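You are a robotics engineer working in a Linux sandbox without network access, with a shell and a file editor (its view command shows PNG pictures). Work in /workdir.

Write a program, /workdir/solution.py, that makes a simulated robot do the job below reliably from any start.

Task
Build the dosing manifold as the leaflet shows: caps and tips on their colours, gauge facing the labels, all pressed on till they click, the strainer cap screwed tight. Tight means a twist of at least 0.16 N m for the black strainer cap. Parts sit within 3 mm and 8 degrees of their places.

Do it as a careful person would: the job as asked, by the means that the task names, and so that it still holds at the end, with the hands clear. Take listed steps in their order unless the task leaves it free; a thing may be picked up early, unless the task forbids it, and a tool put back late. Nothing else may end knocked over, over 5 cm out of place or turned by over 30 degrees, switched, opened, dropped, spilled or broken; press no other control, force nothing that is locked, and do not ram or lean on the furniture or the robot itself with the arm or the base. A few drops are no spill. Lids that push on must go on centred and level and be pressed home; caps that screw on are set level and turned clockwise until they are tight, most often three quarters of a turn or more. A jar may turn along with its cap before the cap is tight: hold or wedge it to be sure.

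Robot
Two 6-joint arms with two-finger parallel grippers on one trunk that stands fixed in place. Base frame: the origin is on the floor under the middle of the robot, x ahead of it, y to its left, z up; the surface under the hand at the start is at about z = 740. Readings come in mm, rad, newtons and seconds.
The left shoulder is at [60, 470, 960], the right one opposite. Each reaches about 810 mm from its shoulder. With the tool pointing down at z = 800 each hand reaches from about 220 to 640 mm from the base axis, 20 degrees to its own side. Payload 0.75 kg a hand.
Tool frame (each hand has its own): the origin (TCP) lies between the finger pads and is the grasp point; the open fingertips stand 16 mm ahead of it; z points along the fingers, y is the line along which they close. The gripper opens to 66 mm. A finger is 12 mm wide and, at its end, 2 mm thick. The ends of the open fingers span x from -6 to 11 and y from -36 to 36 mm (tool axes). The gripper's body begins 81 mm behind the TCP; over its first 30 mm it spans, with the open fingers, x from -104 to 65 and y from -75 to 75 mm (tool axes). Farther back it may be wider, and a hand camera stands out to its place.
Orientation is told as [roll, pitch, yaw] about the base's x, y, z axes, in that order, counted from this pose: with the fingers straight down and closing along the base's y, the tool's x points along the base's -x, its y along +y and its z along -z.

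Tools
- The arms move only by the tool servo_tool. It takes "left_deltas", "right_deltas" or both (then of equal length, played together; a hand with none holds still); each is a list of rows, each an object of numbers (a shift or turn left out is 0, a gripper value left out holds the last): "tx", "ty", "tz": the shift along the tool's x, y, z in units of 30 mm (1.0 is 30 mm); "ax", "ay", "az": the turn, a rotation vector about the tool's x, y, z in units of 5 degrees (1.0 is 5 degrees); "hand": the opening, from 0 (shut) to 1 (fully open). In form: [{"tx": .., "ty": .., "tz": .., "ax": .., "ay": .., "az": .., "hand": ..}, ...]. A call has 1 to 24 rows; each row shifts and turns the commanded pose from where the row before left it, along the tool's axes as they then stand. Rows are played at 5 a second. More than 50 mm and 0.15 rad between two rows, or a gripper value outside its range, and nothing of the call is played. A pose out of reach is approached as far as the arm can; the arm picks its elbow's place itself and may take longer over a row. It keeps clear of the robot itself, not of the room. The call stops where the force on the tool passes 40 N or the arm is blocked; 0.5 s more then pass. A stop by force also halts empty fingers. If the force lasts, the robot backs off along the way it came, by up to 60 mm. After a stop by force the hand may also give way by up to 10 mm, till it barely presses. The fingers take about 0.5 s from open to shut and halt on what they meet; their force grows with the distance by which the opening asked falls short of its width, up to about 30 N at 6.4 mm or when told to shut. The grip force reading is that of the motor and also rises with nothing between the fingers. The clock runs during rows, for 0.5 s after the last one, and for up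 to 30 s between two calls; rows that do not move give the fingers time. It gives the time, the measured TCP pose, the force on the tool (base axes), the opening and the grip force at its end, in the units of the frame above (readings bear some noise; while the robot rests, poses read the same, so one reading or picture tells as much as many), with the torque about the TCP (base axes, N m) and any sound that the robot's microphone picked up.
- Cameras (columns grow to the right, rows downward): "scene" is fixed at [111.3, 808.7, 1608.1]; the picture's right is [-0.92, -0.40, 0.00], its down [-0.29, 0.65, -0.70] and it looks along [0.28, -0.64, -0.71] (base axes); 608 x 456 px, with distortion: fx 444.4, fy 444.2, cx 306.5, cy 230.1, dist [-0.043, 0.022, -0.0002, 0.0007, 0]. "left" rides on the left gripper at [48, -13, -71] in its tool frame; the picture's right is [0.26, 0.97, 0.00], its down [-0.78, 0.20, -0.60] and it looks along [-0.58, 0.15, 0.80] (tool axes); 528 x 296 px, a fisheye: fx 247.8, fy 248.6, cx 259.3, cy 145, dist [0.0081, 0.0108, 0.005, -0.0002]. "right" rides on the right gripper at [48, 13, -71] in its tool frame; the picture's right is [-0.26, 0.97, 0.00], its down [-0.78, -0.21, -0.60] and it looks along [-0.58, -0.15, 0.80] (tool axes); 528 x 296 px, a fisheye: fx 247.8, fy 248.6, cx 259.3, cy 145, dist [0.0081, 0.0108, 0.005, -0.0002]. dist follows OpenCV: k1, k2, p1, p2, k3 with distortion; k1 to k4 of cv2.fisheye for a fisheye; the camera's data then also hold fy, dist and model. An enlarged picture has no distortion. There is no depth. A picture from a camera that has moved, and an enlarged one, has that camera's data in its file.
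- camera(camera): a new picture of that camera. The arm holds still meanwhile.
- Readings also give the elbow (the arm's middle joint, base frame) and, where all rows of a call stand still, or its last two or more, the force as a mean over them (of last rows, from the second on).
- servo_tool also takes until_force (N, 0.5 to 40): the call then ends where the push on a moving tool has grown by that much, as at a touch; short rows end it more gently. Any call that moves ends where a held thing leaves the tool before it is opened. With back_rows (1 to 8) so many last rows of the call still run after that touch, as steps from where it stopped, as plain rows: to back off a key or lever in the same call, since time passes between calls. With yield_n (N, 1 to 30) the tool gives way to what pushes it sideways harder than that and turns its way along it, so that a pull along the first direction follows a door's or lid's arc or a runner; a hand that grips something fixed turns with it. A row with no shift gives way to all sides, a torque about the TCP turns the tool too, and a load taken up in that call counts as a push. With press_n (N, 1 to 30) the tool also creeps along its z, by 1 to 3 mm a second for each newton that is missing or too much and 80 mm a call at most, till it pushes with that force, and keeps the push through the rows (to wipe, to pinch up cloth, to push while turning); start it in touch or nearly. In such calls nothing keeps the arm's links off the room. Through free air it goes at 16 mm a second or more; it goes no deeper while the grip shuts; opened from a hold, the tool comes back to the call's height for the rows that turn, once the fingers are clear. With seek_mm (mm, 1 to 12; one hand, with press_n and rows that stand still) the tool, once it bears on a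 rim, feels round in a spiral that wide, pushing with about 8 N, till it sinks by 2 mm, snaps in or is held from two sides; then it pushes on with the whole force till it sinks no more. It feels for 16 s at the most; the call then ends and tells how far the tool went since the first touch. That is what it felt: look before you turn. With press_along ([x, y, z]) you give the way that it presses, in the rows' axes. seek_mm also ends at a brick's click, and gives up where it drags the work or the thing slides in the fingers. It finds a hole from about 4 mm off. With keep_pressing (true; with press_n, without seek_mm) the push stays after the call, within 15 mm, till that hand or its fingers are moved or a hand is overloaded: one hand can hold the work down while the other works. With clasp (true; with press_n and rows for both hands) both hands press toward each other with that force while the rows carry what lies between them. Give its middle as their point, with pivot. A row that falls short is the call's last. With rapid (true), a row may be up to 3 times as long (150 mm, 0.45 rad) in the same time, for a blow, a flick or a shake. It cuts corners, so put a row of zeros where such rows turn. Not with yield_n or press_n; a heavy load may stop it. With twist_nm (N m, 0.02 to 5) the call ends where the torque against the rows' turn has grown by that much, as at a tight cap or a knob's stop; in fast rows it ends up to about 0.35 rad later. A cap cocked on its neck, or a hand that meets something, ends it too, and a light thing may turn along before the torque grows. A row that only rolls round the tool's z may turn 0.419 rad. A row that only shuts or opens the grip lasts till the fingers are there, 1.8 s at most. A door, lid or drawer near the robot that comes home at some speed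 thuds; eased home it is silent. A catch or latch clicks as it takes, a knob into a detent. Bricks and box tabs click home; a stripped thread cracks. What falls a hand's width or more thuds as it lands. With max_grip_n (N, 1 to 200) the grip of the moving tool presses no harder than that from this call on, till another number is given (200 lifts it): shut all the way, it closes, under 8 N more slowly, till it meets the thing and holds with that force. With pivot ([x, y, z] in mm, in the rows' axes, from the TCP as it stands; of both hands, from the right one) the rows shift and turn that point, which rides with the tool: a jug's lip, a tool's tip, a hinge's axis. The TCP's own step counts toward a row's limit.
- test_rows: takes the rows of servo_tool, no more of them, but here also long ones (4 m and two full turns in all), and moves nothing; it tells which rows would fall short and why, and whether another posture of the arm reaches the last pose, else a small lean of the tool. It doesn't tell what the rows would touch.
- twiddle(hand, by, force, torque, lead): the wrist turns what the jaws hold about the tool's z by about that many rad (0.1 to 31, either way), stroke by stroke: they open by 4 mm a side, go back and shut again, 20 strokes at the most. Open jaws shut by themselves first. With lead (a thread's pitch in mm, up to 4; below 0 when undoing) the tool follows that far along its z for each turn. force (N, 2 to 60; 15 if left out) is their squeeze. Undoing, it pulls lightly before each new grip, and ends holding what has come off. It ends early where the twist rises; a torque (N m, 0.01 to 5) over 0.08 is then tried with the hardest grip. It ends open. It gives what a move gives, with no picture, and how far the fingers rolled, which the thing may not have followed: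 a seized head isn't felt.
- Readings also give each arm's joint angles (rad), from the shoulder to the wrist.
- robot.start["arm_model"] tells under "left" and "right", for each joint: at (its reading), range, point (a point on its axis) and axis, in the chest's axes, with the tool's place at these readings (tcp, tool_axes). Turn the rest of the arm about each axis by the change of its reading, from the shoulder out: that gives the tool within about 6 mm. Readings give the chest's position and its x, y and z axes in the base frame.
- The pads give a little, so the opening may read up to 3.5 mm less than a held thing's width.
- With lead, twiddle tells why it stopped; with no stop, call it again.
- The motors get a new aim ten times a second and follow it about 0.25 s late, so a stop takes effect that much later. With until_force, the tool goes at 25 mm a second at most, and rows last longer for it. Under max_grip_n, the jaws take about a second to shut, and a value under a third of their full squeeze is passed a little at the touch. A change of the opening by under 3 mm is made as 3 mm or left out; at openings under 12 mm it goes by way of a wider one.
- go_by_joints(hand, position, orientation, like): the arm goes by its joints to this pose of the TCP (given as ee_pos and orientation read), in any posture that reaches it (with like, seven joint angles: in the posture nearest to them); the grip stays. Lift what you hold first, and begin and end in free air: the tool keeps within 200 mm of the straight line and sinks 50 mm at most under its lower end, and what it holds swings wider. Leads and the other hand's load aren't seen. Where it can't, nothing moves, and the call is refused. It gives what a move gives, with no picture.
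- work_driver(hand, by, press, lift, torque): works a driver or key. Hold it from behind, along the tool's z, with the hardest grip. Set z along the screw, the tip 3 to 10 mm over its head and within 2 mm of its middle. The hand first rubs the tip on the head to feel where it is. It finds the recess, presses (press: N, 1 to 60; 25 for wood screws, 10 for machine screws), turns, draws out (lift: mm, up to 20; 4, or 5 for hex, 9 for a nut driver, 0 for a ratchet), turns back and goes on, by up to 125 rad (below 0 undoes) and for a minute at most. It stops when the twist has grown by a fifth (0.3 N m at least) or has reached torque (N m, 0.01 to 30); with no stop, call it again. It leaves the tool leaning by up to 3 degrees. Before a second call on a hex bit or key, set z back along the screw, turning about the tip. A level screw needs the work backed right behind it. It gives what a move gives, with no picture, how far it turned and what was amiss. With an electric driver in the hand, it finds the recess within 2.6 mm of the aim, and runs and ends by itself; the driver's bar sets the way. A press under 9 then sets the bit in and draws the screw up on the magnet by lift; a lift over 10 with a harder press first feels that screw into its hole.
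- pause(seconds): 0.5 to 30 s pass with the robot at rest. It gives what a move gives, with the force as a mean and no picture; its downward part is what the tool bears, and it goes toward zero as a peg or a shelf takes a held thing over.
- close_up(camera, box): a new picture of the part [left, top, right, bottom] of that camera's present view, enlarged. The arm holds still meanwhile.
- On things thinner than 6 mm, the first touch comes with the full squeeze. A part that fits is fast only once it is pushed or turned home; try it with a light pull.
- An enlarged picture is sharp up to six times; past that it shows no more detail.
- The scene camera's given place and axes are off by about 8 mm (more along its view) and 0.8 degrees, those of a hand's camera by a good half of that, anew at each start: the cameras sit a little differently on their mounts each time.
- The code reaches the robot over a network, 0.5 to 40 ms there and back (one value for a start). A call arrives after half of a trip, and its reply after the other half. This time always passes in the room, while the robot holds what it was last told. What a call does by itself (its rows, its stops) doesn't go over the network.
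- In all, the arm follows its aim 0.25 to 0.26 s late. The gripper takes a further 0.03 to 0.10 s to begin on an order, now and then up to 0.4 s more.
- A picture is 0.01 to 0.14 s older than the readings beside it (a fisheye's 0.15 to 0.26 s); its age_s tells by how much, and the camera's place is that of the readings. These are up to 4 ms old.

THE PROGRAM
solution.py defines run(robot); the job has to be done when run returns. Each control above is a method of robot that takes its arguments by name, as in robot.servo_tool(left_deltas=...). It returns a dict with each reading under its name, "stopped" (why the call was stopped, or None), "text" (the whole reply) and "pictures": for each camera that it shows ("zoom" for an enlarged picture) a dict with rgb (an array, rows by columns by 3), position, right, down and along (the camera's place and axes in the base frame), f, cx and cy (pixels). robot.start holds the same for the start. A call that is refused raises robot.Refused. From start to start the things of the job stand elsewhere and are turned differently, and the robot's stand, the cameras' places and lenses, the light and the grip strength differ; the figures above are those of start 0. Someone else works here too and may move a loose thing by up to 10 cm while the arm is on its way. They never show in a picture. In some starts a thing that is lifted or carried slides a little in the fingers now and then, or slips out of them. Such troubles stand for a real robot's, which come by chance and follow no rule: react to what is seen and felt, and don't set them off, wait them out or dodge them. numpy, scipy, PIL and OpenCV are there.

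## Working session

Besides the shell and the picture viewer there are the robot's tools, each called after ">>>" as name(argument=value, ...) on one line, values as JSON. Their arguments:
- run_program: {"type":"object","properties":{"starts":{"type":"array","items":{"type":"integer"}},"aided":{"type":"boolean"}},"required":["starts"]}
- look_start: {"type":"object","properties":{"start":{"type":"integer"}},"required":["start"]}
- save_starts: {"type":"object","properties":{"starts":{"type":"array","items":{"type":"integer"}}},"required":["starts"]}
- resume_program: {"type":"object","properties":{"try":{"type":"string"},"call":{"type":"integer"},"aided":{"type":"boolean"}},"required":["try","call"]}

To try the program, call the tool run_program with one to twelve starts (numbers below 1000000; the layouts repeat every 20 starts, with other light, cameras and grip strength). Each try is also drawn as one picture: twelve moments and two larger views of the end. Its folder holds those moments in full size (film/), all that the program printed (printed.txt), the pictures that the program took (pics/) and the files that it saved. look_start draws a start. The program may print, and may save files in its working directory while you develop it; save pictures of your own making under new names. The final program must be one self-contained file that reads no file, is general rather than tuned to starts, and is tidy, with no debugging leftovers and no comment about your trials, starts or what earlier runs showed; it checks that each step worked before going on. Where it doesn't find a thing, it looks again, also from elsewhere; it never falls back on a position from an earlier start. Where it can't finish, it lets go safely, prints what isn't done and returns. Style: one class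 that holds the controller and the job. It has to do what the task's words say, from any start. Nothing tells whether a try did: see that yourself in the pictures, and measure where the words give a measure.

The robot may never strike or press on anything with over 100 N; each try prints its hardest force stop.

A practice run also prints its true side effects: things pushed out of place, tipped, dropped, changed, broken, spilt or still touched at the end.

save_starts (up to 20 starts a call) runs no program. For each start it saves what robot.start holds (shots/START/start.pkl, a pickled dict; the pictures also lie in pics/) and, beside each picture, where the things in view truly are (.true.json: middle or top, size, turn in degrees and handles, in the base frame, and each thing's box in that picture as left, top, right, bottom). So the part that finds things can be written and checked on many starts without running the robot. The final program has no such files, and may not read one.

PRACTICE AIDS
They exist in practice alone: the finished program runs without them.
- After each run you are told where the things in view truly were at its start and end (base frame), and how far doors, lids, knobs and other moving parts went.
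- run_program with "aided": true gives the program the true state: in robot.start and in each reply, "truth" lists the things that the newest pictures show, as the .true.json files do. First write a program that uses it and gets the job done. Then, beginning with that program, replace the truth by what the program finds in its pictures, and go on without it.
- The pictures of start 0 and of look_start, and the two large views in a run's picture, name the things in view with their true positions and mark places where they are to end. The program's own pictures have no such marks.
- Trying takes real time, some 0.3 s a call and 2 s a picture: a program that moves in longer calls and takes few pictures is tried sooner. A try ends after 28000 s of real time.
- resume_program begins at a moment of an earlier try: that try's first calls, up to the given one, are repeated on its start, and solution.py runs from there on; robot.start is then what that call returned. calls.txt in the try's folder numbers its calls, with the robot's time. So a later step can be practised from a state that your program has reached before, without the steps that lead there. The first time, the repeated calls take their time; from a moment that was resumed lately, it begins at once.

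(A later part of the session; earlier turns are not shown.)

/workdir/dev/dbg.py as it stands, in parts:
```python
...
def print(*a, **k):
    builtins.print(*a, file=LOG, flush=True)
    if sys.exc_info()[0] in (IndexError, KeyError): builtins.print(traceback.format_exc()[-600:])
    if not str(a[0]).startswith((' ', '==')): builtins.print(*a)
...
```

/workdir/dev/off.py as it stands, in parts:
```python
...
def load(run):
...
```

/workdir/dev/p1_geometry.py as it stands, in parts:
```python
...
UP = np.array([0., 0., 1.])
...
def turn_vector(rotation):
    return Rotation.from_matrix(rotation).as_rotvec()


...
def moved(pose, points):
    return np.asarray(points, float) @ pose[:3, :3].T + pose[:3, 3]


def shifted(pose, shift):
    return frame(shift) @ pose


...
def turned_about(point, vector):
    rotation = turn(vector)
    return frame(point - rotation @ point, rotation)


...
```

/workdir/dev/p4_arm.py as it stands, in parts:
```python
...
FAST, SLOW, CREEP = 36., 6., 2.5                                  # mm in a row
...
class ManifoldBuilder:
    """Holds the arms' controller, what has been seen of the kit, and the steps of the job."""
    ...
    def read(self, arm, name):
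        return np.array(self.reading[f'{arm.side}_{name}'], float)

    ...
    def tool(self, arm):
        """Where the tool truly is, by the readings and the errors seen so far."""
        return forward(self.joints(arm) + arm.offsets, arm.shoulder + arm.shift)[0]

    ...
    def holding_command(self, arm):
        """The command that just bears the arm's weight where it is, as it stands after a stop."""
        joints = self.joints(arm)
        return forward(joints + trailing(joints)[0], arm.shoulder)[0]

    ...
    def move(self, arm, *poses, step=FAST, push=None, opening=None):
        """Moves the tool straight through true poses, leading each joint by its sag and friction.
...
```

```bash
cd /workdir/dev; cat p5_job.py
```

```text
    # ------------------------------------------------------------ keeping track of the loose parts

    def floor(self):
        return self.manifold[2, 3] - BLOCK_HEIGHT

    def loose(self):
        return [part for part in self.parts if part.state == 'loose']

    def lose(self, part, place, fallen):
        """Notes that a part has to be looked for again, beginning at some place."""
        part.state, part.pose, part.last, part.fast = 'loose', None, place, False
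        for other in self.parts:
            other.fallen |= fallen and other.shape is part.shape

    def doubt(self, part):
        """Notes that a part could not be taken where it seemed to be."""
        place = middle(part.shape, part.pose)
        part.shape.misses.append(place)
        self.lose(part, place if part.last is None else part.last, False)

    def sightings(self, view, part):
        """Pairs of quality and pose for what looks like the part, on the bench or, if it fell, on the manifold."""
        corners = [[x, y, z] for x in (-1, 1) for y in (-1, 1) for z in (-BLOCK_HEIGHT, 10)]
        view = blocked_by(view, *(hull for other in self.parts if other.state in ('set', 'home')
                                  for hull in part_hulls(other.shape, other.pose)))
        beside = view if part.fallen else blocked_by(view, moved(self.manifold, corners * np.r_[BLOCK_HALF_SIZE, 1]))
        found = []
        for height in (0, BLOCK_HEIGHT)[:1 + part.fallen]:
            for quality, pose in detect(beside, part.shape, self.floor() + height, part.fallen):
                place = moved(inverse(self.manifold), middle(part.shape, pose))
                in_reach = pose[0, 3] > STAND[0] and min(norm(pose[:3, 3] - arm.shoulder) for arm in self.arms) < 780
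                if in_reach and (abs(place[:2]) < BLOCK_HALF_SIZE).all() == (height > 0):
                    found.append((quality, pose))
        return found

    def take_stock(self, view, parts):
        """Notes where a view shows these loose parts. Alike parts are dealt out in the order of their places."""
        for sought in {id(part.shape): part for part in parts}.values():
            shape = sought.shape
            alike = [part for part in self.loose() if part.shape is shape]
            others = [part for part in self.parts if part.shape is not shape and part.pose is not None]
            found = [(quality, pose) for quality, pose in self.sightings(view, sought)
                     if all(other.quality < quality or norm(middle(other.shape, other.pose) - middle(shape, pose))
                            > other.shape.radius for other in others)]
            for part in alike:
                if part.pose is not None:
                    ends = pixels(view, moved(part.pose, [0 * UP, shape.height * UP]))
                    found.append((part.quality * (.8 if in_sight(view, ends, 40).all() else 1), part.pose))
            found = distinct(found, shape)[:len(alike)]
            found.sort(key=lambda entry: -entry[1][:3, 3] @ self.manifold[:3, 1])
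            for part, (quality, pose) in zip(alike, found + [(0., None)] * len(alike)):
                part.quality, part.pose = quality, pose

    def survey(self, point, parts):
        """Looks over a point of the bench for some loose parts. Returns the wide view, or None."""
        arm = self.arm_over(np.r_[point[:2], self.floor()])
        if arm is None:
            return None
        views = [self.look(arm), self.look(arm, box=GAP_BOX)]
        self.register(arm, views)
        self.take_stock(views[1], parts)
        return views[0]

    def confirm(self, part):
        """Looks from closer by whether a part lies where it seemed to."""
        arm = self.arm_over(middle(part.shape, part.pose), 230)
        if arm:
            self.register(arm, [self.look(arm)])
        if not (arm and self.see_resting(self.look_at(arm, part.shape, part.pose, 12), part, 12)):
            self.doubt(part)

    def locate(self, part):
        """Searches for a part whose place is not known: where it was last, then all over the bench, then lying."""
        near = [] if part.last is None else list(part.last[:2] + [[0, 0], [0, 90], [0, -90], [-90, 0], [70, 0]])
        everywhere = [(x, y) for x in (420, 590, 270) for y in range(-400, 301, 140)]
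        for points in (near + LOOKOUTS, near + everywhere):
            for point in points:
                self.survey(point, [other for other in self.loose()
                                    if other is part or other.pose is None and not other.fallen])
                for other in self.loose():
                    if other.shape is part.shape and other.pose is not None and not upright(other.pose):
                        self.confirm(other)
                if part.pose is not None:
                    return
            self.lose(part, part.last, True)
        raise LookupError('it was not found')

    def find_spots(self):
        """Finds a row of bare, even spots before the manifold, on which a part can be set down and taken anew."""
        patch, self.spots = grid(30, 2, np.eye(2, 3)), []
        for stretch in ((-240, -180, -120), (-80, -40, 0, 40, 80), (120, 180, 240)):
            view = self.survey(np.array([MIDWAY, np.mean(stretch)]), [])
            for y in stretch if view else ():
                for spot in np.array([MIDWAY, y, self.floor()]) + np.outer([0, -20, 20, -40, -60], [1, 0, 0]):
                    spots = pixels(view, spot + patch).reshape(31, 31, 2)
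                    logs = cv2.GaussianBlur(opponent(sample(view.rgb, spots)), (0, 0), 1)
                    if in_sight(view, spots).all() and max(norm(np.diff(logs, axis=k)).max() for k in (0, 1)) < .06:
                        self.spots.append(frame(spot, self.manifold[:3, :3]))
                        break

    def sites(self, part, weight, tilts=(0,)):
        """Costs and poses of a part on the spots that nothing stands close to, the cheapest midway between the arms."""
        shape, obstacles = part.shape, self.obstacles(part)
        sites = [(weight * abs(spot[1, 3]) + .05 * abs(heading), spot @ resting(shape, heading, tilt))
                 for spot in self.spots if (norm(obstacles[:, :2] - spot[:2, 3]) - obstacles[:, 2]).min() > 60
                 for tilt in tilts for heading in (range(-180, 180, 30) if tilt or not shape.round else [0])]
        return cheapest_first(sites)

    def plan(self, part):
        """The arm, the hold and the site of a part's next move.

        It goes onto the manifold if one hand can do that with ease, else it is stood between the arms.
        One that lies so that it can't be stood up is first laid down another way.
        """
        shape, standing = part.shape, upright(part.pose)
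        holds, sites = ways_to_shift(shape, part.pose), self.sites(part, .5 if standing else .05)
        if standing:
            reach = FULL_REACH if shape.kind == 'lid' else REACH - 4
            seat, headroom = self.station(part, shape.seat), shape.clear - shape.seat + 5
            cost, arm, hold, _ = self.route(part, part.pose, ways_to_mount(shape), [(0, seat)], headroom, reach)
            if arm and (cost < 9 or not sites or norm((part.pose - sites[0][1])[:2, 3]) < 60):
                return arm, hold, self.station(part)
        _, arm, hold, site = self.route(part, part.pose, holds, sites)
        if arm is None and not standing and self.route(part, part.pose, holds, [(0, part.pose)])[1]:
            lying = [(self.route(part, raised(site, -BOARD), ways_to_hold(shape, UPRIGHTING), sites)[0], site)
                     for _, site in self.sites(part, 0, shape.lies) if abs(site[1, 3]) > 150]
            _, arm, hold, site = self.route(part, part.pose, holds, cheapest_first(lying))
        if arm is None:
            self.doubt(part)
            raise RuntimeError('no hand can get at it')
        return arm, hold, site

    # ------------------------------------------------------------ taking up and setting down

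    def look_at(self, arm, shape, pose, margin=0.):
        return self.look(arm, middle(shape, pose), .6 * shape.height + 12 + margin)

    def take_hold(self, arm, part, hold):
        """Closes a hand on a resting part. Returns False, with nothing touched, if things don't stand as planned."""
        shape, planned = part.shape, part.pose
        opening = 2 * shape.radius + 14
        goal = raised(self.reach_for(arm, part, planned, hold, 20), 0 if upright(planned) else 2.5)
        self.travel(arm, goal @ frame(-60 * UP), opening)
        self.take_stock(self.look(arm), [other for other in self.loose() if not other.fallen and (
            other.pose is None or norm(other.pose[:3, 3] - planned[:3, 3]) < 170)])
        if part.pose is None or norm(part.pose[:3, 3] - planned[:3, 3]) > 15:
            return False
        grasp, part.pose = inverse(planned) @ goal, planned
        for back in (60, 18, 0, 0, 0):
            if back == 18:
                self.move(arm, part.pose @ grasp @ frame(-back * UP), step=SLOW)
            elif back == 0:
                self.home_in(arm, part.pose @ grasp, (1, .8))
            if not self.see_resting(self.look_at(arm, shape, part.pose, back / 5), part, 5 + back / 8):
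                self.doubt(part)
            if part.pose is None or part.pose[:3, 2] @ planned[:3, 2] < .95 or (
                    back == 60 and self.clearance(arm, part.pose @ grasp, opening - 4, self.obstacles(part)) < -1):
                self.move(arm, self.tool(arm) @ frame((back - 61) * UP), step=SLOW)
                return False
            miss = abs(moved(part.pose @ grasp, PINCH) - moved(self.tool(arm), PINCH)).max()
            if miss < 1.2:
                break
        if miss > 4:
            raise RuntimeError('the fingers did not get round it')
        arm.part, arm.hold = part, inverse(self.tool(arm)) @ part.pose
        arm.site = arm.source = part.pose
        part.state, part.pose = 'held', None
        self.grip(arm, 0)
        return True

    def lift(self, arm):
        self.move(arm, raised(self.tool(arm), 25), step=SLOW)
        self.see_held(arm, self.look_at(arm, arm.part.shape, self.tool(arm) @ arm.hold))

    def foot(self, arm):
        """How far the held part's foot is off its site."""
        return (self.tool(arm) @ arm.hold - arm.site)[:3, 3]

    def aim(self, arm, height):
        """The tool pose that has the held part as its site is, but higher. A round part keeps its spin."""
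        off = inverse(arm.site) @ self.tool(arm) @ arm.hold
        spin = np.arctan2(off[1, 0] - off[0, 1], off[0, 0] + off[1, 1]) * (arm.part is None or arm.part.shape.round)
        return raised(arm.site, height) @ frame(rotation=turn(spin * UP)) @ inverse(arm.hold)

    def carry(self, arm, site, lowest, highest):
        """Brings the held part over a site, in a stance that serves from one height down to another."""
        arm.site = site
        tool = self.reach_for(arm, arm.part, raised(site, lowest), arm.hold, highest - lowest)
        self.travel(arm, raised(tool, highest - lowest + 2) @ frame(-18 * UP))

    def lower(self, arm, by, push):
        """Aims the held part lower, straight over its site. Returns how far it sank."""
        height = self.foot(arm)[2]
        self.move(arm, self.aim(arm, height - by), step=CREEP, push=push)
        return height - self.foot(arm)[2]

    def let_go(self, arm, state):
        self.move(arm, self.tool(arm), step=SLOW, push=0)
        part, arm.part = arm.part, None
        part.state, part.pose, part.quality = state, self.tool(arm) @ arm.hold, 1.
        self.grip(arm, 2 * part.shape.radius + 10)
        self.move(arm, raised(self.tool(arm), 12), step=SLOW)

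    def put_down(self, arm, site):
        """Sets the held part down on a bare spot, feeling for the surface."""
        part = arm.part
        self.carry(arm, site, 0, 10)
        self.see_held(arm, self.look_at(arm, part.shape, self.tool(arm) @ arm.hold))
        self.move(arm, self.aim(arm, 4), step=SLOW)
        for _ in range(10):
            if self.lower(arm, 4, .5) < 1:
                break
        self.let_go(arm, 'loose')
        if not self.see_resting(self.look_at(arm, part.shape, part.pose), part):
            self.lose(part, site[:3, 3], True)

    # ------------------------------------------------------------ mounting

    def sight(self, arm, free=True):
        """Looks at the held part over its place. While it hangs free, its hold is checked too."""
        part = arm.part
        low, high = arm.site[:3, 3], moved(self.tool(arm) @ arm.hold, part.shape.height * UP)
        close, wide = self.look(arm, (low + high) / 2, .45 * norm(high - low) + 14), self.look(arm)
        if free and not self.see_held(arm, close):
            raise RuntimeError('it was not made out between the fingers')
        if not self.register(arm, [wide, close], part.station + 10 * UP):
            raise RuntimeError('the manifold was not made out')
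        pinch = moved(inverse(arm.hold), PINCH)
        if free and (norm(pinch[:2]) > 5.5 or pinch[2] > part.shape.grip + 6):
            raise RuntimeError('it slid too far in the fingers')
        if self.stretch(arm, self.aim(arm, part.shape.clear)) > FULL_REACH + 1:
            raise RuntimeError('the hand cannot get there with it so held')

    def enter(self, arm):
        """Lowers the held part until it is past the rim of its fitting."""
        shape = arm.part.shape
        for _ in range(4):
            self.move(arm, self.aim(arm, shape.clear + 3), step=SLOW)
            for _ in range(3):
                self.sight(arm)
                if norm(self.foot(arm)[:2]) < .8:
                    break
                self.home_in(arm, self.aim(arm, shape.clear + 3), (.5, 1.5), arm.hold[:3, 3], 3)
            self.move(arm, self.aim(arm, shape.inside + 2), step=CREEP, push=.5)
            for push in (2, 4, 6, 8):
                self.lower(arm, 3, push)
                if self.entered(arm):
                    return
            self.sight(arm, False)
            self.move(arm, raised(self.tool(arm), max(5, shape.inside - self.foot(arm)[2] + 8)), step=CREEP)
        raise RuntimeError('it did not go onto its fitting')

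    def entered(self, arm):
        foot = (self.tool(arm) @ arm.hold - self.station(arm.part))[:3, 3]
        return norm(foot[:2]) < 4 and foot[2] < arm.part.shape.inside

    def press(self, arm, shape):
        """Presses a part ever harder until it clicks, meets the bottom or slides. Returns whether it clicked."""
        for push in range(4, 37, 4):
            for _ in range(6):
                if self.clicked or self.foot(arm)[2] < shape.seat - 2.5:
                    return self.clicked
                sank = self.lower(arm, 3, push)
                if sank < 1.2:
                    break
            if shape.male and push >= 20 and sank < .4 and self.foot(arm)[2] < shape.seat + 1.5:
                break
        return self.clicked

    def sink(self, arm):
        """Lowers the held part until it rests."""
        for _ in range(8):
            if self.lower(arm, 4, 3) < 1:
                break

    def twist(self, arm):
        """The torque against a clockwise turn of the hand, as a mean while it stands still."""
        self.call(self.robot.pause, seconds=.5)
        return -self.read(arm, 'ft_torque') @ self.tool(arm)[:3, 2]

    def roll(self, arm, degrees, height, push=None):
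        """Turns the hand clockwise round the upright through its site."""
        goal = turned_about(arm.site[:3, 3], -np.radians(degrees) * UP) @ self.aim(arm, height)
        self.move(arm, goal, step=45, push=push)

    def grip_afresh(self, arm, height):
        """Opens the hand, turns it back to the beginning of a stroke and closes it again."""
        self.roll(arm, 0, self.foot(arm)[2], 0)
        self.grip(arm, 2 * arm.part.shape.radius + 10)
        self.roll(arm, -np.degrees(self.joints(arm)[5] + STROKE / 2), height)
        self.home_in(arm, self.aim(arm, height), (.7, 1), np.zeros(3), 3)
        self.grip(arm, 0)

    def screw(self, arm):
        """Turns the held cap, stroke by stroke, until it is tight in two grips running. Returns whether it is."""
        self.sink(arm)
        top, turned, wary, strained, firm = self.foot(arm)[2], 0., 0, 0, False
        while turned < 5:
            before = self.joints(arm)[5]
            self.roll(arm, 5 if wary else 18, self.foot(arm)[2] - 2, 4)
            turned += max(self.joints(arm)[5] - before, .03) / (2 * np.pi)
            twist = self.twist(arm)
            wary = 5 if twist > FIRM_TWIST / 2 else max(wary - 1, 0)
            strained = strained + 1 if twist > .75 * FIRM_TWIST else 0
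            tight = twist > FIRM_TWIST or strained > 5
            if tight and firm:
                return True
            firm = tight or firm and wary > 0
            if tight or self.joints(arm)[5] > STROKE / 2:
                self.grip_afresh(arm, top - THREAD_LEAD * min(turned, 3.5))
                strained = 0
        return False

    def inspect(self, arm, part):
        """Looks how a part sits on its fitting, and notes whether it is home, merely set on or gone."""
        shape, seat = part.shape, self.station(part, part.shape.seat)
        views = [self.look(arm), self.look_at(arm, shape, seat, 8)]
        if not self.register(arm, views, part.station):
            raise RuntimeError('the manifold was not made out')
        part.pose, quality = fit_mounted(views[1], seat, shape)
        seated = part.pose[2, 3] - seat[2, 3] < (1.5 if shape.male or shape.kind == 'lid' else 2.5)
        if quality < .4:
            self.lose(part, seat[:3, 3], True)
        elif not shape.round and angle_between(part.pose[:3, 0], seat[:3, 0]) > 6:
            part.state, part.fast = 'loose', False
        elif seated and (part.fast or shape.male):
            part.state = 'home'
        elif shape.kind == 'strainer':
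            part.state = 'loose'

    def fit_on(self, arm):
        """Brings the held part onto its fitting, makes it fast there and lets go."""
        part, shape = arm.part, arm.part.shape
        self.carry(arm, self.station(part), shape.seat, shape.clear + 5)
        self.sight(arm)
        self.move(arm, self.aim(arm, shape.clear + 8), step=SLOW)
        self.clicked = False
        self.enter(arm)
        if shape.kind == 'strainer':
            self.sink(arm)
        else:
            part.fast = self.screw(arm) if shape.kind == 'lid' else self.press(arm, shape)
        self.let_go(arm, 'set')
        self.inspect(arm, part)

    def finish(self, part):
        """Makes a part fast that was left on its fitting: with the fingertips from above or, the cap, in a new grip."""
        shape, screwed = part.shape, part.shape.kind == 'lid'
        part.pose = self.station(part, shape.seat + 3)
        holds = ways_to_mount(shape) if screwed else ways_to_hold(shape, range(9, 46, 3), shape.height, FINGERTIP)
        _, arm, hold, _ = self.route(part, part.pose, holds, [(0, part.pose)])
        if arm is None:
            raise LookupError('no hand can get at it')
        tool = self.reach_for(arm, part, part.pose, hold, 20)
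        self.travel(arm, raised(tool, 5) @ frame(-40 * UP), 2 * shape.radius + 14)
        self.inspect(arm, part)
        if part.state != 'set':
            return
        if screwed:
            if self.take_hold(arm, part, hold):
                arm.site = self.station(part)
                part.fast = self.screw(arm)
                self.let_go(arm, 'set')
                self.inspect(arm, part)
            return
        arm.hold, arm.site = hold, self.station(part)
        above = part.pose[2, 3] - arm.site[2, 3] + 5
        self.move(arm, self.aim(arm, above), step=SLOW, opening=0 if shape.kind == 'tip' else 9)
        self.register(arm, [self.look(arm)], part.station)
        self.home_in(arm, self.aim(arm, above), (.6, 1.5), FINGERTIP)
        self.clicked = False
        part.fast = self.press(arm, shape)
        self.move(arm, raised(self.tool(arm), 15), step=SLOW)
        self.grip(arm, 2 * shape.radius + 14)
        self.inspect(arm, part)

    # ------------------------------------------------------------ the job as a whole

    def advance(self, part):
        """Takes a part one move nearer its place. Returns whether it is home."""
        if part.state == 'set':
            self.finish(part)
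        elif part.pose is None:
            self.locate(part)
        elif part.state == 'loose':
            arm, hold, site = self.plan(part)
            if self.take_hold(arm, part, hold):
                self.lift(arm)
                if np.allclose(site, self.station(part)):
                    self.fit_on(arm)
                else:
                    self.put_down(arm, site)
        return part.state == 'home'

    def recover(self):
        """Leaves both hands empty after a setback."""
        for arm in self.arms:
            part = arm.part
            if part is None:
                continue
            self.call(self.robot.pause, seconds=1)
            pose = self.tool(arm) @ arm.hold
            if self.emptied(arm):
                arm.part = None
                self.lose(part, pose[:3, 3], True)
                if norm((pose - self.station(part))[:2, 3]) < 12:
                    part.state, part.pose = 'set', self.station(part, part.shape.seat)
            elif self.entered(arm):
                self.let_go(arm, 'set')
            else:
                self.move(arm, raised(self.tool(arm), 25), step=SLOW)
                sites = self.sites(part, .2, (0, *part.shape.lies)) + [(200, arm.source)]
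                self.put_down(arm, cheapest_first([
                    (cost + 100 * (not upright(site)) + self.stance(arm, part, site, arm.hold, 10, FULL_REACH)[0], site)
                    for cost, site in sites])[0][1])

    def prepare(self):
        """Readies the arms and finds the manifold and the parts. Returns whether the manifold was found."""
        self.manifold = None
        for arm in self.arms:
            self.wake(arm)
            self.find_camera_error(arm)
        if not self.find_manifold():
            return False
        for point in LOOKOUTS:
            self.survey(point, self.loose())
        self.holders = [(*part.pose[:2, 3], part.shape.holder[0], self.floor() + part.shape.holder[1])
                        for part in self.parts if part.shape.holder and part.pose is not None]
        self.find_spots()
        return True

    def withdraw(self):
        for arm in self.arms:
            self.park(arm)
        return True

    def persist(self, what, tries, step, *arguments):
        """Repeats a step, recovering from each setback, until it succeeds. Returns whether it did."""
        for _ in range(tries):
            try:
                self.recover()
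                if step(*arguments):
                    return True
            except (RuntimeError, ValueError, self.robot.Refused) as setback:
                print(f'Setback with the {what}: {setback}.')
            except LookupError as reason:
                print(f'Leaving the {what}: {reason}.')
                break
        return False

    def build(self):
        """Mounts the parts in order, goes over what is left once more, and tells what isn't done."""
        if self.persist('first look round', 3, self.prepare):
            for k, part in 2 * list(enumerate(self.parts)):
                beneath = [other for other in self.parts[:k] if (other.station == part.station).all()]
                if part.state != 'home' and all(other.state == 'home' for other in beneath):
                    part.shape.misses.clear()
                    self.persist(part.name, 14, self.advance, part)
            self.persist('arms', 4, self.withdraw)
        undone = [part.name for part in self.parts if part.state != 'home']
        print(f'Not done: {", ".join(undone)}.' if undone else 'The manifold is built.')
```

```bash
cd /workdir/dev; cat p1_geometry.py; ls /workdir; ls /workdir/tries 2>/dev/null | tail -20
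```

```text
"""Builds the dosing manifold with two arms, guided by models fitted to the cameras' pictures.

Lengths are in mm, poses are 4 x 4 matrices. The world frame is the base frame as the
manifold was first seen in it; each hand is tied to that frame by looking at the manifold.
"""
from contextlib import suppress
from types import SimpleNamespace as Record

import cv2
import numpy as np
from scipy.spatial.transform import Rotation


# ---------------------------------------------------------------- poses and arm kinematics

UP = np.array([0., 0., 1.])
FINGERS_DOWN = np.diag([-1., 1., -1.])
WRIST = 199.8
ARM_LINKS = [((0, 0, 1), (0, 0, 0)), ((0, 1, 0), (60, 0, 300)), ((0, 1, 0), (0, 0, 200)),
             ((0, 0, 1), (0, 0, 100)), ((0, 1, 0), (0, 0, 0)), ((0, 0, 1), (0, 0, WRIST))]


def norm(v):
    return np.linalg.norm(v, axis=-1)


def unit(v):
    return v / np.maximum(norm(v), 1e-12)[..., None]


def turn(vector):
    return cv2.Rodrigues(np.array(vector, float))[0]


def turn_vector(rotation):
    return Rotation.from_matrix(rotation).as_rotvec()


def angle_between(a, b):
    return np.degrees(np.arccos(np.clip(unit(a) @ unit(b), -1, 1)))


def frame(position=(0, 0, 0), rotation=np.eye(3)):
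    pose = np.eye(4)
    pose[:3, :3], pose[:3, 3] = rotation, position
    return pose


def inverse(pose):
    return frame(-pose[:3, :3].T @ pose[:3, 3], pose[:3, :3].T)


def moved(pose, points):
    return np.asarray(points, float) @ pose[:3, :3].T + pose[:3, 3]


def shifted(pose, shift):
    return frame(shift) @ pose


def raised(pose, height):
    return shifted(pose, height * UP)


def turned_about(point, vector):
    rotation = turn(vector)
    return frame(point - rotation @ point, rotation)


def levelled(pose):
    return frame(pose[:3, 3], turn(np.arctan2(pose[1, 0], pose[0, 0]) * UP))


def upright(pose):
    return pose[2, 2] > .9


def between(start, end, share):
    spin = turn_vector(start[:3, :3].T @ end[:3, :3])
    return frame(start[:3, 3] + share * (end[:3, 3] - start[:3, 3]), start[:3, :3] @ turn(share * spin))


def leaning(heading, lean):
    """Tool axes with the fingers leaning from straight down toward the heading (degrees)."""
    return turn(np.radians(heading) * UP) @ turn([0, -np.radians(lean), 0]) @ FINGERS_DOWN


def forward(joints, shoulder):
    """Tool pose and Jacobian of an arm."""
    rotation, point, axes, points = np.eye(3), shoulder, [], []
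    for angle, (axis, link) in zip(joints, ARM_LINKS):
        axes.append(rotation @ axis)
        points.append(point)
        rotation = rotation @ turn(angle * np.array(axis))
        point = point + rotation @ link
    return frame(point, rotation), np.c_[np.cross(axes, point - np.array(points)), axes].T


def backward(pose, shoulder):
    """Joint angles for a tool pose, with the elbow up."""
    wrist = moved(pose, [0, 0, -WRIST]) - shoulder
    upper, span = np.hypot(60, 300), np.clip(norm(wrist), 60, 605)
    waist, slope = np.arctan2(wrist[1], wrist[0]), np.arctan2(norm(wrist[:2]), wrist[2])
    lift = slope - np.arccos((upper ** 2 + span ** 2 - 300 ** 2) / (2 * upper * span)) - np.arctan2(60, 300)
    forearm = slope + np.arccos((300 ** 2 + span ** 2 - upper ** 2) / (600 * span))
    rest = (turn(waist * UP) @ turn([0, forearm, 0])).T @ pose[:3, :3]
    return np.array([waist, lift, forearm - lift, np.arctan2(rest[1, 2], rest[0, 2]),
                     np.arccos(np.clip(rest[2, 2], -1, 1)), np.arctan2(rest[2, 1], -rest[2, 0])])


def trailing(joints):
    """By how much the commands lead the joints (rad): the part due to weight, and that due to friction."""
    sink = forward(joints, np.zeros(3))[1][2]
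    elbow, wrist = sink[2] - sink[1], 300 * np.sin(joints[1] + joints[2])
    upper = elbow + .8 * wrist + .3 * (-sink[2] - wrist)
    lower = wrist + .375 * (-sink[2] - wrist)
    sag = np.array([0, -.0462 * upper, -.0256 * lower, .03 * sink[3], .03 * sink[4], 0])
    return sag / 1000, np.array([1.2, 1.8 + .0266 * abs(upper), 6.1, 1.7, 2.6, 2.1]) / 1000


dev
pics
runs
sheet.py
shots
solution.py
start0
```

```bash
cd /workdir; ls runs | tail -12; ls shots/3016 shots/3016/pics; python - <<'E'
import pickle, numpy as np, glob
for d in sorted(glob.glob('shots/*'), key=lambda s:int(s.split('/')[1])):
    s = pickle.load(open(d+'/start.pkl','rb'))
    o = np.array(s['left_orientation']); p = np.array(s['left_ee_pos'])
    if abs(o).max()>.05 or p[2] > 1125: print(d, p, o, s['left_contact_force'], s['left_width'])
E
```

```text
048_start3018
048_start3023
048_start3025
048_start3032
048_start3049
048_start3072
049_start3016
049_start3023
049_start3072
050_start3016
050_start3023
050_start3072
shots/3016:
pics
start.pkl

shots/3016/pics:
000_left.json
000_left.png
000_left.true.json
000_right.json
000_right.png
000_right.true.json
000_scene.json
000_scene.png
000_scene.true.json
shots/51 [ 433.8  590.5 1014.5] [-0.093  0.066 -0.481] [1.0, -0.8, -1.0] 66.0
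shots/1007 [ 369.9  616.3 1103.5] [ 0.028 -0.112 -0.063] [-2.5, -3.7, 3.7] 65.7
shots/1011 [ 390.   618.6 1121.6] [-0.007 -0.063 -0.187] [-0.8, -1.7, 1.5] 66.0
shots/1018 [ 373.7  603.7 1076.8] [-0.026 -0.035 -0.098] [-4.9, -4.9, 3.0] 65.5
shots/1057 [ 454.3  621.1 1121.7] [ 0.225 -0.276 -0.424] [-1.6, -0.8, -2.1] 66.0
shots/1079 [ 374.7  655.3 1135.4] [ 0.131 -0.18  -0.112] [-0.1, -1.0, 3.8] 65.8
shots/3011 [ 389.9  609.2 1098.5] [ 0.031 -0.11  -0.201] [-1.8, -2.9, 3.0] 65.7
shots/3016 [ 412.5  626.1 1140.9] [ 0.213 -0.192 -0.115] [-3.9, -5.4, 1.3] 65.5
shots/3018 [ 391.3  645.9 1138.4] [ 0.161 -0.222 -0.174] [-3.2, -2.4, 0.0] 66.0
shots/3023 [ 426.3  621.1 1137.2] [ 0.22  -0.283 -0.347] [-3.1, -3.8, -2.6] 65.4
shots/3025 [ 371.5  602.2 1079.1] [-0.032 -0.035 -0.084] [-1.1, -3.1, 3.8] 65.5
shots/3032 [ 371.5  629.2 1134.2] [-0.016 -0.029 -0.042] [-0.2, -1.3, 2.2] 65.9
shots/3072 [ 386.4  628.  1135.6] [ 0.074 -0.209  0.089] [2.3, -4.6, 3.8] 65.5
```

View /workdir/shots/3016/pics/000_left.png

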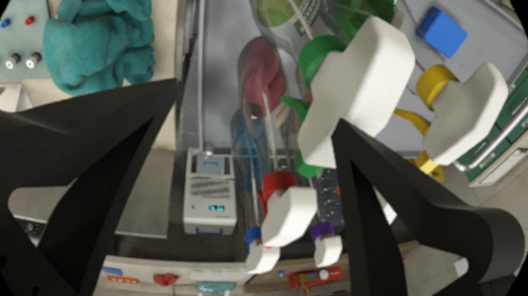

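```bash
cd /workdir; cat runs/050_start3016/printed.txt | cut -c1-200; cat runs/050_start3023/printed.txt | cut -c1-200;  cat runs/050_start3072/printed.txt | cut -c1-200
```

```text
tip [ 413.4  662.9 1131.7]
2 10 [-0.7 -0.9  0.7] [ 0.3  0.0 -0.1] [  2.8  -2.4 -19.5] [ 0.8 -0.6  1.7] 65.2
stop
2 -10 [ 0.3 -0.6 -0.3] [ 1.6  0.7 -0.8] [1.7 2.4 5.8] [-0.3 -1.1 -0.2] 65.0
stop
2 20 [-0.3 -0.6  0.5] [-0.2  0.2  0.0] [-4.6 -2.3 -5.8] [0.9 0.2 0.3] 65.5
stop
2 -20 [ 0.2 -1.0 -0.2] [ 1.6  2.2 -3.7] [3.2 1.8 4.1] [-0.4 -1.6 -0.4] 65.2
stop
2 30 [-0.1 -0.5  0.3] [0.2 0.7 0.1] [-1.6 -1.5 -3.7] [0.7 0.0 0.2] 65.2
stop
2 -30 [ 0.3 -0.6 -0.3] [ 2.0  1.3 -1.0] [-0.7  0.5  4.1] [-0.2 -1.5 -0.2] 65.0
2 0 [-0.4 -0.7  0.2] [ 0.3  1.1 -0.6] [16.9  4.4  8.4] [-0.2  1.8  0.6] 65.5
0 10 [-0.7 -0.6 -1.0] [10.1  1.5 -3.0] [ -3.2  -5.5 -11.7] [0.5 1.3 0.8] 65.5
0 -10 [ 0.5 -1.3  1.7] [-9.1  0.5 -0.4] [11.8  2.7  4.5] [-0.6  0.6  0.3] 65.0
0 20 [-1.1 -0.4 -2.4] [20.5  2.3 -6.2] [ -8.7 -10.5 -22.6] [-0.1 -0.0  1.4] 65.2
0 -20 [ 1.6 -2.6  2.9] [-18.2  -1.4   5.9] [-0.3  2.5 -4.7] [-1.4 -1.3 -1.6] 64.4
stop
0 0 [ 0.8 -0.7  1.1] [-6.0 -0.1  2.1] [-2.7  0.3 -0.3] [ 0.7 -2.5 -0.6] 64.4
stop
1 10 [ 0.6 -0.6  0.5] [-3.8  0.5  1.5] [-3.2 -0.6  0.5] [ 0.5 -2.4 -0.5] 64.4
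stop
1 -10 [ 0.4 -0.7  0.8] [-5.2  0.1  1.9] [-0.7 -3.2 -4.0] [ 1.5 -0.8  0.2] 65.0
stop
1 20 [ 0.9 -0.3  0.5] [-3.0  0.6  1.2] [-4.4  0.2 -0.3] [ 0.6 -2.1 -0.5] 64.4
stop
1 -20 [ 0.2 -0.8  1.3] [-5.5  0.0  1.9] [-3.2 -5.2 -8.4] [1.7 0.1 0.6] 65.0
1 0 [-0.2 -0.3  0.1] [ 1.5  0.7 -0.4] [-10.5  -5.4 -13.5] [ 0.6 -0.8  0.1] 65.0
tip [ 436.4  656.4 1127.9]
2 10 [-0.1 -0.2  0.4] [ 0.7 -0.2  2.5] [  0.5  -3.6 -18.4] [ 0.6 -3.3  1.2] 64.2
2 -10 [ 0.1 -0.2  0.4] [ 0.3  2.2 -2.4] [-10.9  -3.1 -11.5] [ 1.0  1.0 -0.7] 65.0
stop
2 20 [-0.2 -0.4  0.1] [ 0.4 -0.4  6.4] [-6.6 -3.2 -7.7] [ 0.8 -1.5  0.1] 64.6
stop
2 -20 [0.4 0.2 0.1] [ 0.6  2.4 -1.2] [ 1.6 -0.6  2.4] [ 0.9 -1.1  0.3] 64.3
stop
2 30 [-0.3 -0.3  0.2] [ 0.7 -0.1  8.0] [-5.0 -2.1 -4.9] [ 0.7 -1.8  0.0] 64.3
stop
2 -30 [0.3 0.3 0.1] [0.8 2.4 1.3] [-4.1 -2.4 -2.5] [ 1.1 -1.4  0.3] 64.3
2 0 [0.2 0.1 0.5] [0.5 1.6 3.2] [9.5 1.7 5.6] [1.2 1.2 0.0] 64.3
0 10 [ 0.1  0.1 -0.5] [11.0  0.1 -0.3] [-19.8  -9.3 -24.6] [ 0.0 -3.3  0.3] 64.5
0 -10 [ 0.7 -0.1  1.0] [-9.2  2.7  9.2] [7.7 3.1 6.8] [ 0.9  2.4 -0.4] 64.6
0 20 [-0.5 -0.5 -1.0] [21.6 -1.1 -4.4] [-19.2 -12.0 -25.2] [-0.9 -1.8  0.4] 65.1
0 -20 [ 1.0  0.5 14.1] [-21.1  -1.3  -0.5] [11.6  3.0  6.4] [-0.2  0.3  0.1] 65.4
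tip [ 381.2  662.8 1121.4]
2 10 [-0.2 -0.4  0.3] [0.2 0.0 0.1] [14.1 -1.8 -7.2] [0.8 0.4 2.0] 65.2
2 -10 [-0.0 -1.0  1.1] [-0.4  1.7 -6.8] [ -6.1  -5.8 -11.5] [1.1 1.8 0.2] 65.2
stop
2 20 [-0.2 -0.8  0.9] [-0.5  0.2 -4.1] [ 2.3 -1.7 -2.2] [0.8 1.1 0.4] 65.3
2 -20 [ 0.2 -1.2  1.5] [ -0.6   2.4 -13.4] [-8.0 -6.5 -5.3] [ 1.6  3.6 -0.4] 65.0
stop
2 30 [ 0.1 -1.2  1.2] [ -0.5   0.2 -10.0] [ 2.8 -1.1 -0.4] [0.6 1.4 0.3] 65.3
2 -30 [-1.5  0.0  4.6] [  0.2   0.8 -29.8] [-6.9 -3.5 -5.6] [-0.0  0.3 -0.0] 65.5
2 0 [0.3 0.0 7.3] [ 0.2 -0.1 -0.2] [7.2 4.1 4.4] [-0.1  0.1 -0.0] 65.5
```

```bash
cd /workdir/dev; cat > t_wake2.py <<'E'

def run(robot):
    b = ManifoldBuilder(robot)
    arm = b.arms[0]
    arm.command = b.holding_command(arm); arm.drift = 0
    start = b.tool(arm)
    tip = np.array([5, 34, 16.])
    builtins.print('tip', moved(start, tip))
    def go(name, pose):
        try: b.move(arm, pose, step=SLOW, push=None)
        except RuntimeError as e: builtins.print('stop')
        builtins.print(name, moved(b.tool(arm), tip) - moved(start, tip), np.degrees(turn_vector(start[:3, :3].T @ b.tool(arm)[:3, :3])), b.read(arm, 'contact_force'), b.read(arm, 'ft_torque'), b.read(arm, 'width'))
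        arm.drift = 0
        return (moved(b.tool(arm), tip) - moved(start, tip))[2] > 12
    for angle in (-10, -20, -30, -40, -20, 0, -20, -40, -50, -20, 0):
        pose = start @ turned_about(tip, np.radians(angle) * np.eye(3)[0])
        pose = shifted(pose, moved(b.tool(arm), tip) - moved(start, tip) + 6 * UP)
        if go('%d' % angle, pose): break
E
./mk.sh p1_geometry.py p2_vision.py p3_models.py p4_arm.py p5_job.py dbg.py t_wake2.py
```

```text
(no output)
```

>>> run_program(starts=[3016,3023,3072])

```text
start 3016: the program ran to its end; ended at 35 s after 11 calls; force stops 4, the hardest at 49 N; side effects: none; picture: runs/051_start3016/film.png
truly, at the start (base frame, mm): white venturi insert middle [615.0, 205.0, 766.0], turned -90.0 degrees; white venturi insert middle [615.0, 140.0, 766.0], turned -90.0 degrees; white venturi insert middle [615.0, -270.0, 766.0], turned -90.0 degrees; white venturi insert middle [615.0, -335.0, 766.0], turned -90.0 degrees; steel mesh strainer middle [625.0, 60.0, 766.0], turned -90.0 degrees; red valve cap middle [450.0, -275.0, 770.0], turned -90.0 degrees; red metering tip middle [525.0, 220.0, 763.0], turned -90.0 degrees; yellow valve cap middle [450.0, 145.0, 770.0], turned -90.0 degrees; yellow metering tip middle [525.0, -350.0, 763.0], turned -90.0 degrees; blue valve cap middle [450.0, -350.0, 770.0], turned -90.0 degrees; blue metering tip middle [525.0, 150.0, 763.0], turned -90.0 degrees; green valve cap middle [450.0, 220.0, 770.0], turned -90.0 degrees; green metering tip middle [525.0, -280.0, 763.0], turned -90.0 degrees; black strainer cap middle [625.0, -65.0, 769.0], turned -90.0 degrees; pressure gauge middle [625.0, -185.0, 784.0], turned -90.0 degrees; manifold block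 middle [490.0, -62.0, 780.0], turned -90.0 degrees
truly, at the end (base frame, mm): white venturi insert middle [615.0, 205.0, 766.0], turned -90.0 degrees; white venturi insert middle [615.0, 140.0, 766.0], turned -90.0 degrees; white venturi insert middle [615.0, -270.0, 766.0], turned -90.0 degrees; white venturi insert middle [615.0, -335.0, 766.0], turned -90.0 degrees; steel mesh strainer middle [625.0, 60.0, 766.0], turned -90.0 degrees; red valve cap middle [450.0, -275.0, 770.0], turned -90.0 degrees; red metering tip middle [525.0, 220.0, 763.0], turned -90.0 degrees; yellow valve cap middle [450.0, 145.0, 770.0], turned -90.0 degrees; yellow metering tip middle [525.0, -350.0, 763.0], turned -90.0 degrees; blue valve cap middle [450.0, -350.0, 770.0], turned -90.0 degrees; blue metering tip middle [525.0, 150.0, 763.0], turned -90.0 degrees; green valve cap middle [450.0, 220.0, 770.0], turned -90.0 degrees; green metering tip middle [525.0, -280.0, 763.0], turned -90.0 degrees; black strainer cap middle [625.0, -65.0, 769.0], turned -90.0 degrees; pressure gauge middle [625.0, -185.0, 784.0], turned -90.0 degrees; manifold block middle [490.0, -62.0, 780.0], turned -90.0 degrees
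tip [ 413.4  662.9 1131.7]
-10 [ 1.2 -1.7  1.7] [-8.7 -0.4  2.9] [ -6.5   3.9 -17.2] [ 0.1 -4.6 -2.2] 64.4
-20 [ 2.4 -3.0  2.7] [-17.7  -0.1   3.2] [-18.2  11.0 -18.9] [-1.7 -7.8 -5.7] 64.4
stop
-30 [ 2.3 -3.5  2.8] [-24.3  -0.3   4.8] [-15.5   2.8  -8.4] [-0.8 -2.9 -2.7] 65.8
stop
-40 [ 3.5 -4.6  3.0] [-30.1   0.1   5.1] [-10.0   6.2  -3.6] [-1.1 -3.6 -4.0] 65.5
stop
-20 [ 2.6 -3.4  2.5] [-22.9   0.9   5.2] [-10.9   3.6  -1.7] [-1.3 -2.9 -2.8] 65.5
0 [ 0.5 -0.5  0.6] [-1.3  2.3  1.5] [-15.3  -5.1 -14.8] [1.4 0.7 0.1] 65.0
-20 [ 2.2 -2.8  2.8] [-19.0   1.1   5.6] [-4.7  6.0 -5.7] [-1.3 -2.3 -3.2] 64.7
stop
-40 [ 3.6 -4.3  3.2] [-29.7   1.4   5.7] [-9.0  3.4 -3.4] [-1.1 -3.4 -3.6] 65.2
-50 [ 3.5 -4.1  8.2] [-50.6   0.8  -0.6] [0.6 0.5 3.1] [-0.2 -0.1 -0.2] 65.5
-20 [ 4.8 -4.5 12.9] [-20.4  -0.0  -0.2] [-7.6 -1.1 -6.4] [ 0.2 -0.2 -0.1] 65.5

start 3023: the program ran to its end; ended at 17 s after 5 calls; force stops 0; side effects: none; picture: runs/051_start3023/film.png
truly, at the start (base frame, mm): white venturi insert middle [615.0, 205.0, 766.0], turned -90.0 degrees; white venturi insert middle [615.0, 140.0, 766.0], turned -90.0 degrees; white venturi insert middle [615.0, -270.0, 766.0], turned -90.0 degrees; white venturi insert middle [615.0, -335.0, 766.0], turned -90.0 degrees; steel mesh strainer middle [625.0, 60.0, 766.0], turned -90.0 degrees; red valve cap middle [450.0, -275.0, 770.0], turned -90.0 degrees; red metering tip middle [525.0, 220.0, 763.0], turned -90.0 degrees; yellow valve cap middle [450.0, 145.0, 770.0], turned -90.0 degrees; yellow metering tip middle [525.0, -350.0, 763.0], turned -90.0 degrees; blue valve cap middle [450.0, -350.0, 770.0], turned -90.0 degrees; blue metering tip middle [525.0, 150.0, 763.0], turned -90.0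 degrees; green valve cap middle [450.0, 220.0, 770.0], turned -90.0 degrees; green metering tip middle [525.0, -280.0, 763.0], turned -90.0 degrees; black strainer cap middle [625.0, -65.0, 769.0], turned -90.0 degrees; pressure gauge middle [625.0, -185.0, 784.0], turned -90.0 degrees; manifold block middle [490.0, -62.0, 780.0], turned -90.0 degrees
truly, at the end (base frame, mm): white venturi insert middle [615.0, 205.0, 766.0], turned -90.0 degrees; white venturi insert middle [615.0, 140.0, 766.0], turned -90.0 degrees; white venturi insert middle [615.0, -270.0, 766.0], turned -90.0 degrees; white venturi insert middle [615.0, -335.0, 766.0], turned -90.0 degrees; steel mesh strainer middle [625.0, 60.0, 766.0], turned -90.0 degrees; red valve cap middle [450.0, -275.0, 770.0], turned -90.0 degrees; red metering tip middle [525.0, 220.0, 763.0], turned -90.0 degrees; yellow valve cap middle [450.0, 145.0, 770.0], turned -90.0 degrees; yellow metering tip middle [525.0, -350.0, 763.0], turned -90.0 degrees; blue valve cap middle [450.0, -350.0, 770.0], turned -90.0 degrees; blue metering tip middle [525.0, 150.0, 763.0], turned -90.0 degrees; green valve cap middle [450.0, 220.0, 770.0], turned -90.0 degrees; green metering tip middle [525.0, -280.0, 763.0], turned -90.0 degrees; black strainer cap middle [625.0, -65.0, 769.0], turned -90.0 degrees; pressure gauge middle [625.0, -185.0, 784.0], turned -90.0 degrees; manifold block middle [490.0, -62.0, 780.0], turned -90.0 degrees
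tip [ 436.4  656.4 1127.9]
-10 [0.6 0.2 1.0] [-9.4  1.4  3.4] [6.1 0.7 2.9] [1.0 0.7 0.1] 64.5
-20 [1.1 0.2 1.8] [-19.8   3.0   5.8] [ 8.1 -0.3  4.3] [1.3 1.6 0.3] 64.5
-30 [ 1.8 -0.8  2.2] [-29.1   3.9   8.2] [-2.9 -0.6  4.4] [-0.3  2.1 -0.7] 64.8
-40 [ 1.8 -0.5  8.0] [-39.8  -1.0  -3.1] [1.7 1.0 4.2] [-0.2 -0.1 -0.1] 65.4
-20 [ 2.1 -0.7 13.8] [-20.3  -1.2  -2.0] [-8.1 -2.0 -7.4] [ 0.2 -0.3 -0.1] 65.4

start 3072: the program ran to its end; ended at 16 s after 5 calls; force stops 0; side effects: none; picture: runs/051_start3072/film.png
truly, at the start (base frame, mm): white venturi insert middle [615.0, 205.0, 766.0], turned -90.0 degrees; white venturi insert middle [615.0, 140.0, 766.0], turned -90.0 degrees; white venturi insert middle [615.0, -270.0, 766.0], turned -90.0 degrees; white venturi insert middle [615.0, -335.0, 766.0], turned -90.0 degrees; steel mesh strainer middle [625.0, 60.0, 766.0], turned -90.0 degrees; red valve cap middle [450.0, -275.0, 770.0], turned -90.0 degrees; red metering tip middle [525.0, 220.0, 763.0], turned -90.0 degrees; yellow valve cap middle [450.0, 145.0, 770.0], turned -90.0 degrees; yellow metering tip middle [525.0, -350.0, 763.0], turned -90.0 degrees; blue valve cap middle [450.0, -350.0, 770.0], turned -90.0 degrees; blue metering tip middle [525.0, 150.0, 763.0], turned -90.0 degrees; green valve cap middle [450.0, 220.0, 770.0], turned -90.0 degrees; green metering tip middle [525.0, -280.0, 763.0], turned -90.0 degrees; black strainer cap middle [625.0, -65.0, 769.0], turned -90.0 degrees; pressure gauge middle [625.0, -185.0, 784.0], turned -90.0 degrees; manifold block middle [490.0, -62.0, 780.0], turned -90.0 degrees
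truly, at the end (base frame, mm): white venturi insert middle [615.0, 205.0, 766.0], turned -90.0 degrees; white venturi insert middle [615.0, 140.0, 766.0], turned -90.0 degrees; white venturi insert middle [615.0, -270.0, 766.0], turned -90.0 degrees; white venturi insert middle [615.0, -335.0, 766.0], turned -90.0 degrees; steel mesh strainer middle [625.0, 60.0, 766.0], turned -90.0 degrees; red valve cap middle [450.0, -275.0, 770.0], turned -90.0 degrees; red metering tip middle [525.0, 220.0, 763.0], turned -90.0 degrees; yellow valve cap middle [450.0, 145.0, 770.0], turned -90.0 degrees; yellow metering tip middle [525.0, -350.0, 763.0], turned -90.0 degrees; blue valve cap middle [450.0, -350.0, 770.0], turned -90.0 degrees; blue metering tip middle [525.0, 150.0, 763.0], turned -90.0 degrees; green valve cap middle [450.0, 220.0, 770.0], turned -90.0 degrees; green metering tip middle [525.0, -280.0, 763.0], turned -90.0 degrees; black strainer cap middle [625.0, -65.0, 769.0], turned -90.0 degrees; pressure gauge middle [625.0, -185.0, 784.0], turned -90.0 degrees; manifold block middle [490.0, -62.0, 780.0], turned -90.0 degrees
tip [ 381.2  662.8 1121.4]
-10 [ 0.9 -0.1  2.2] [-9.6 -0.9 -4.8] [12.4  1.2 -0.3] [ 0.7 -0.7  0.9] 65.0
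-20 [ 1.9 -0.4  4.4] [-19.3  -2.4  -8.1] [16.4  4.5 -1.8] [ 0.2 -2.2  0.7] 65.2
stop
-30 [ 3.3 -0.8  6.1] [-28.3  -4.3  -9.8] [4.8 1.6 1.8] [-0.1  1.1  0.7] 65.3
-40 [ 4.1 -2.1  9.1] [-39.5   0.4   0.3] [-1.6 -0.4  0.4] [-0.2 -0.3 -0.2] 65.5
-20 [ 4.5 -2.2 15.0] [-20.1   0.2   0.0] [-8.1 -1.6 -7.0] [ 0.2 -0.3 -0.1] 65.5
```

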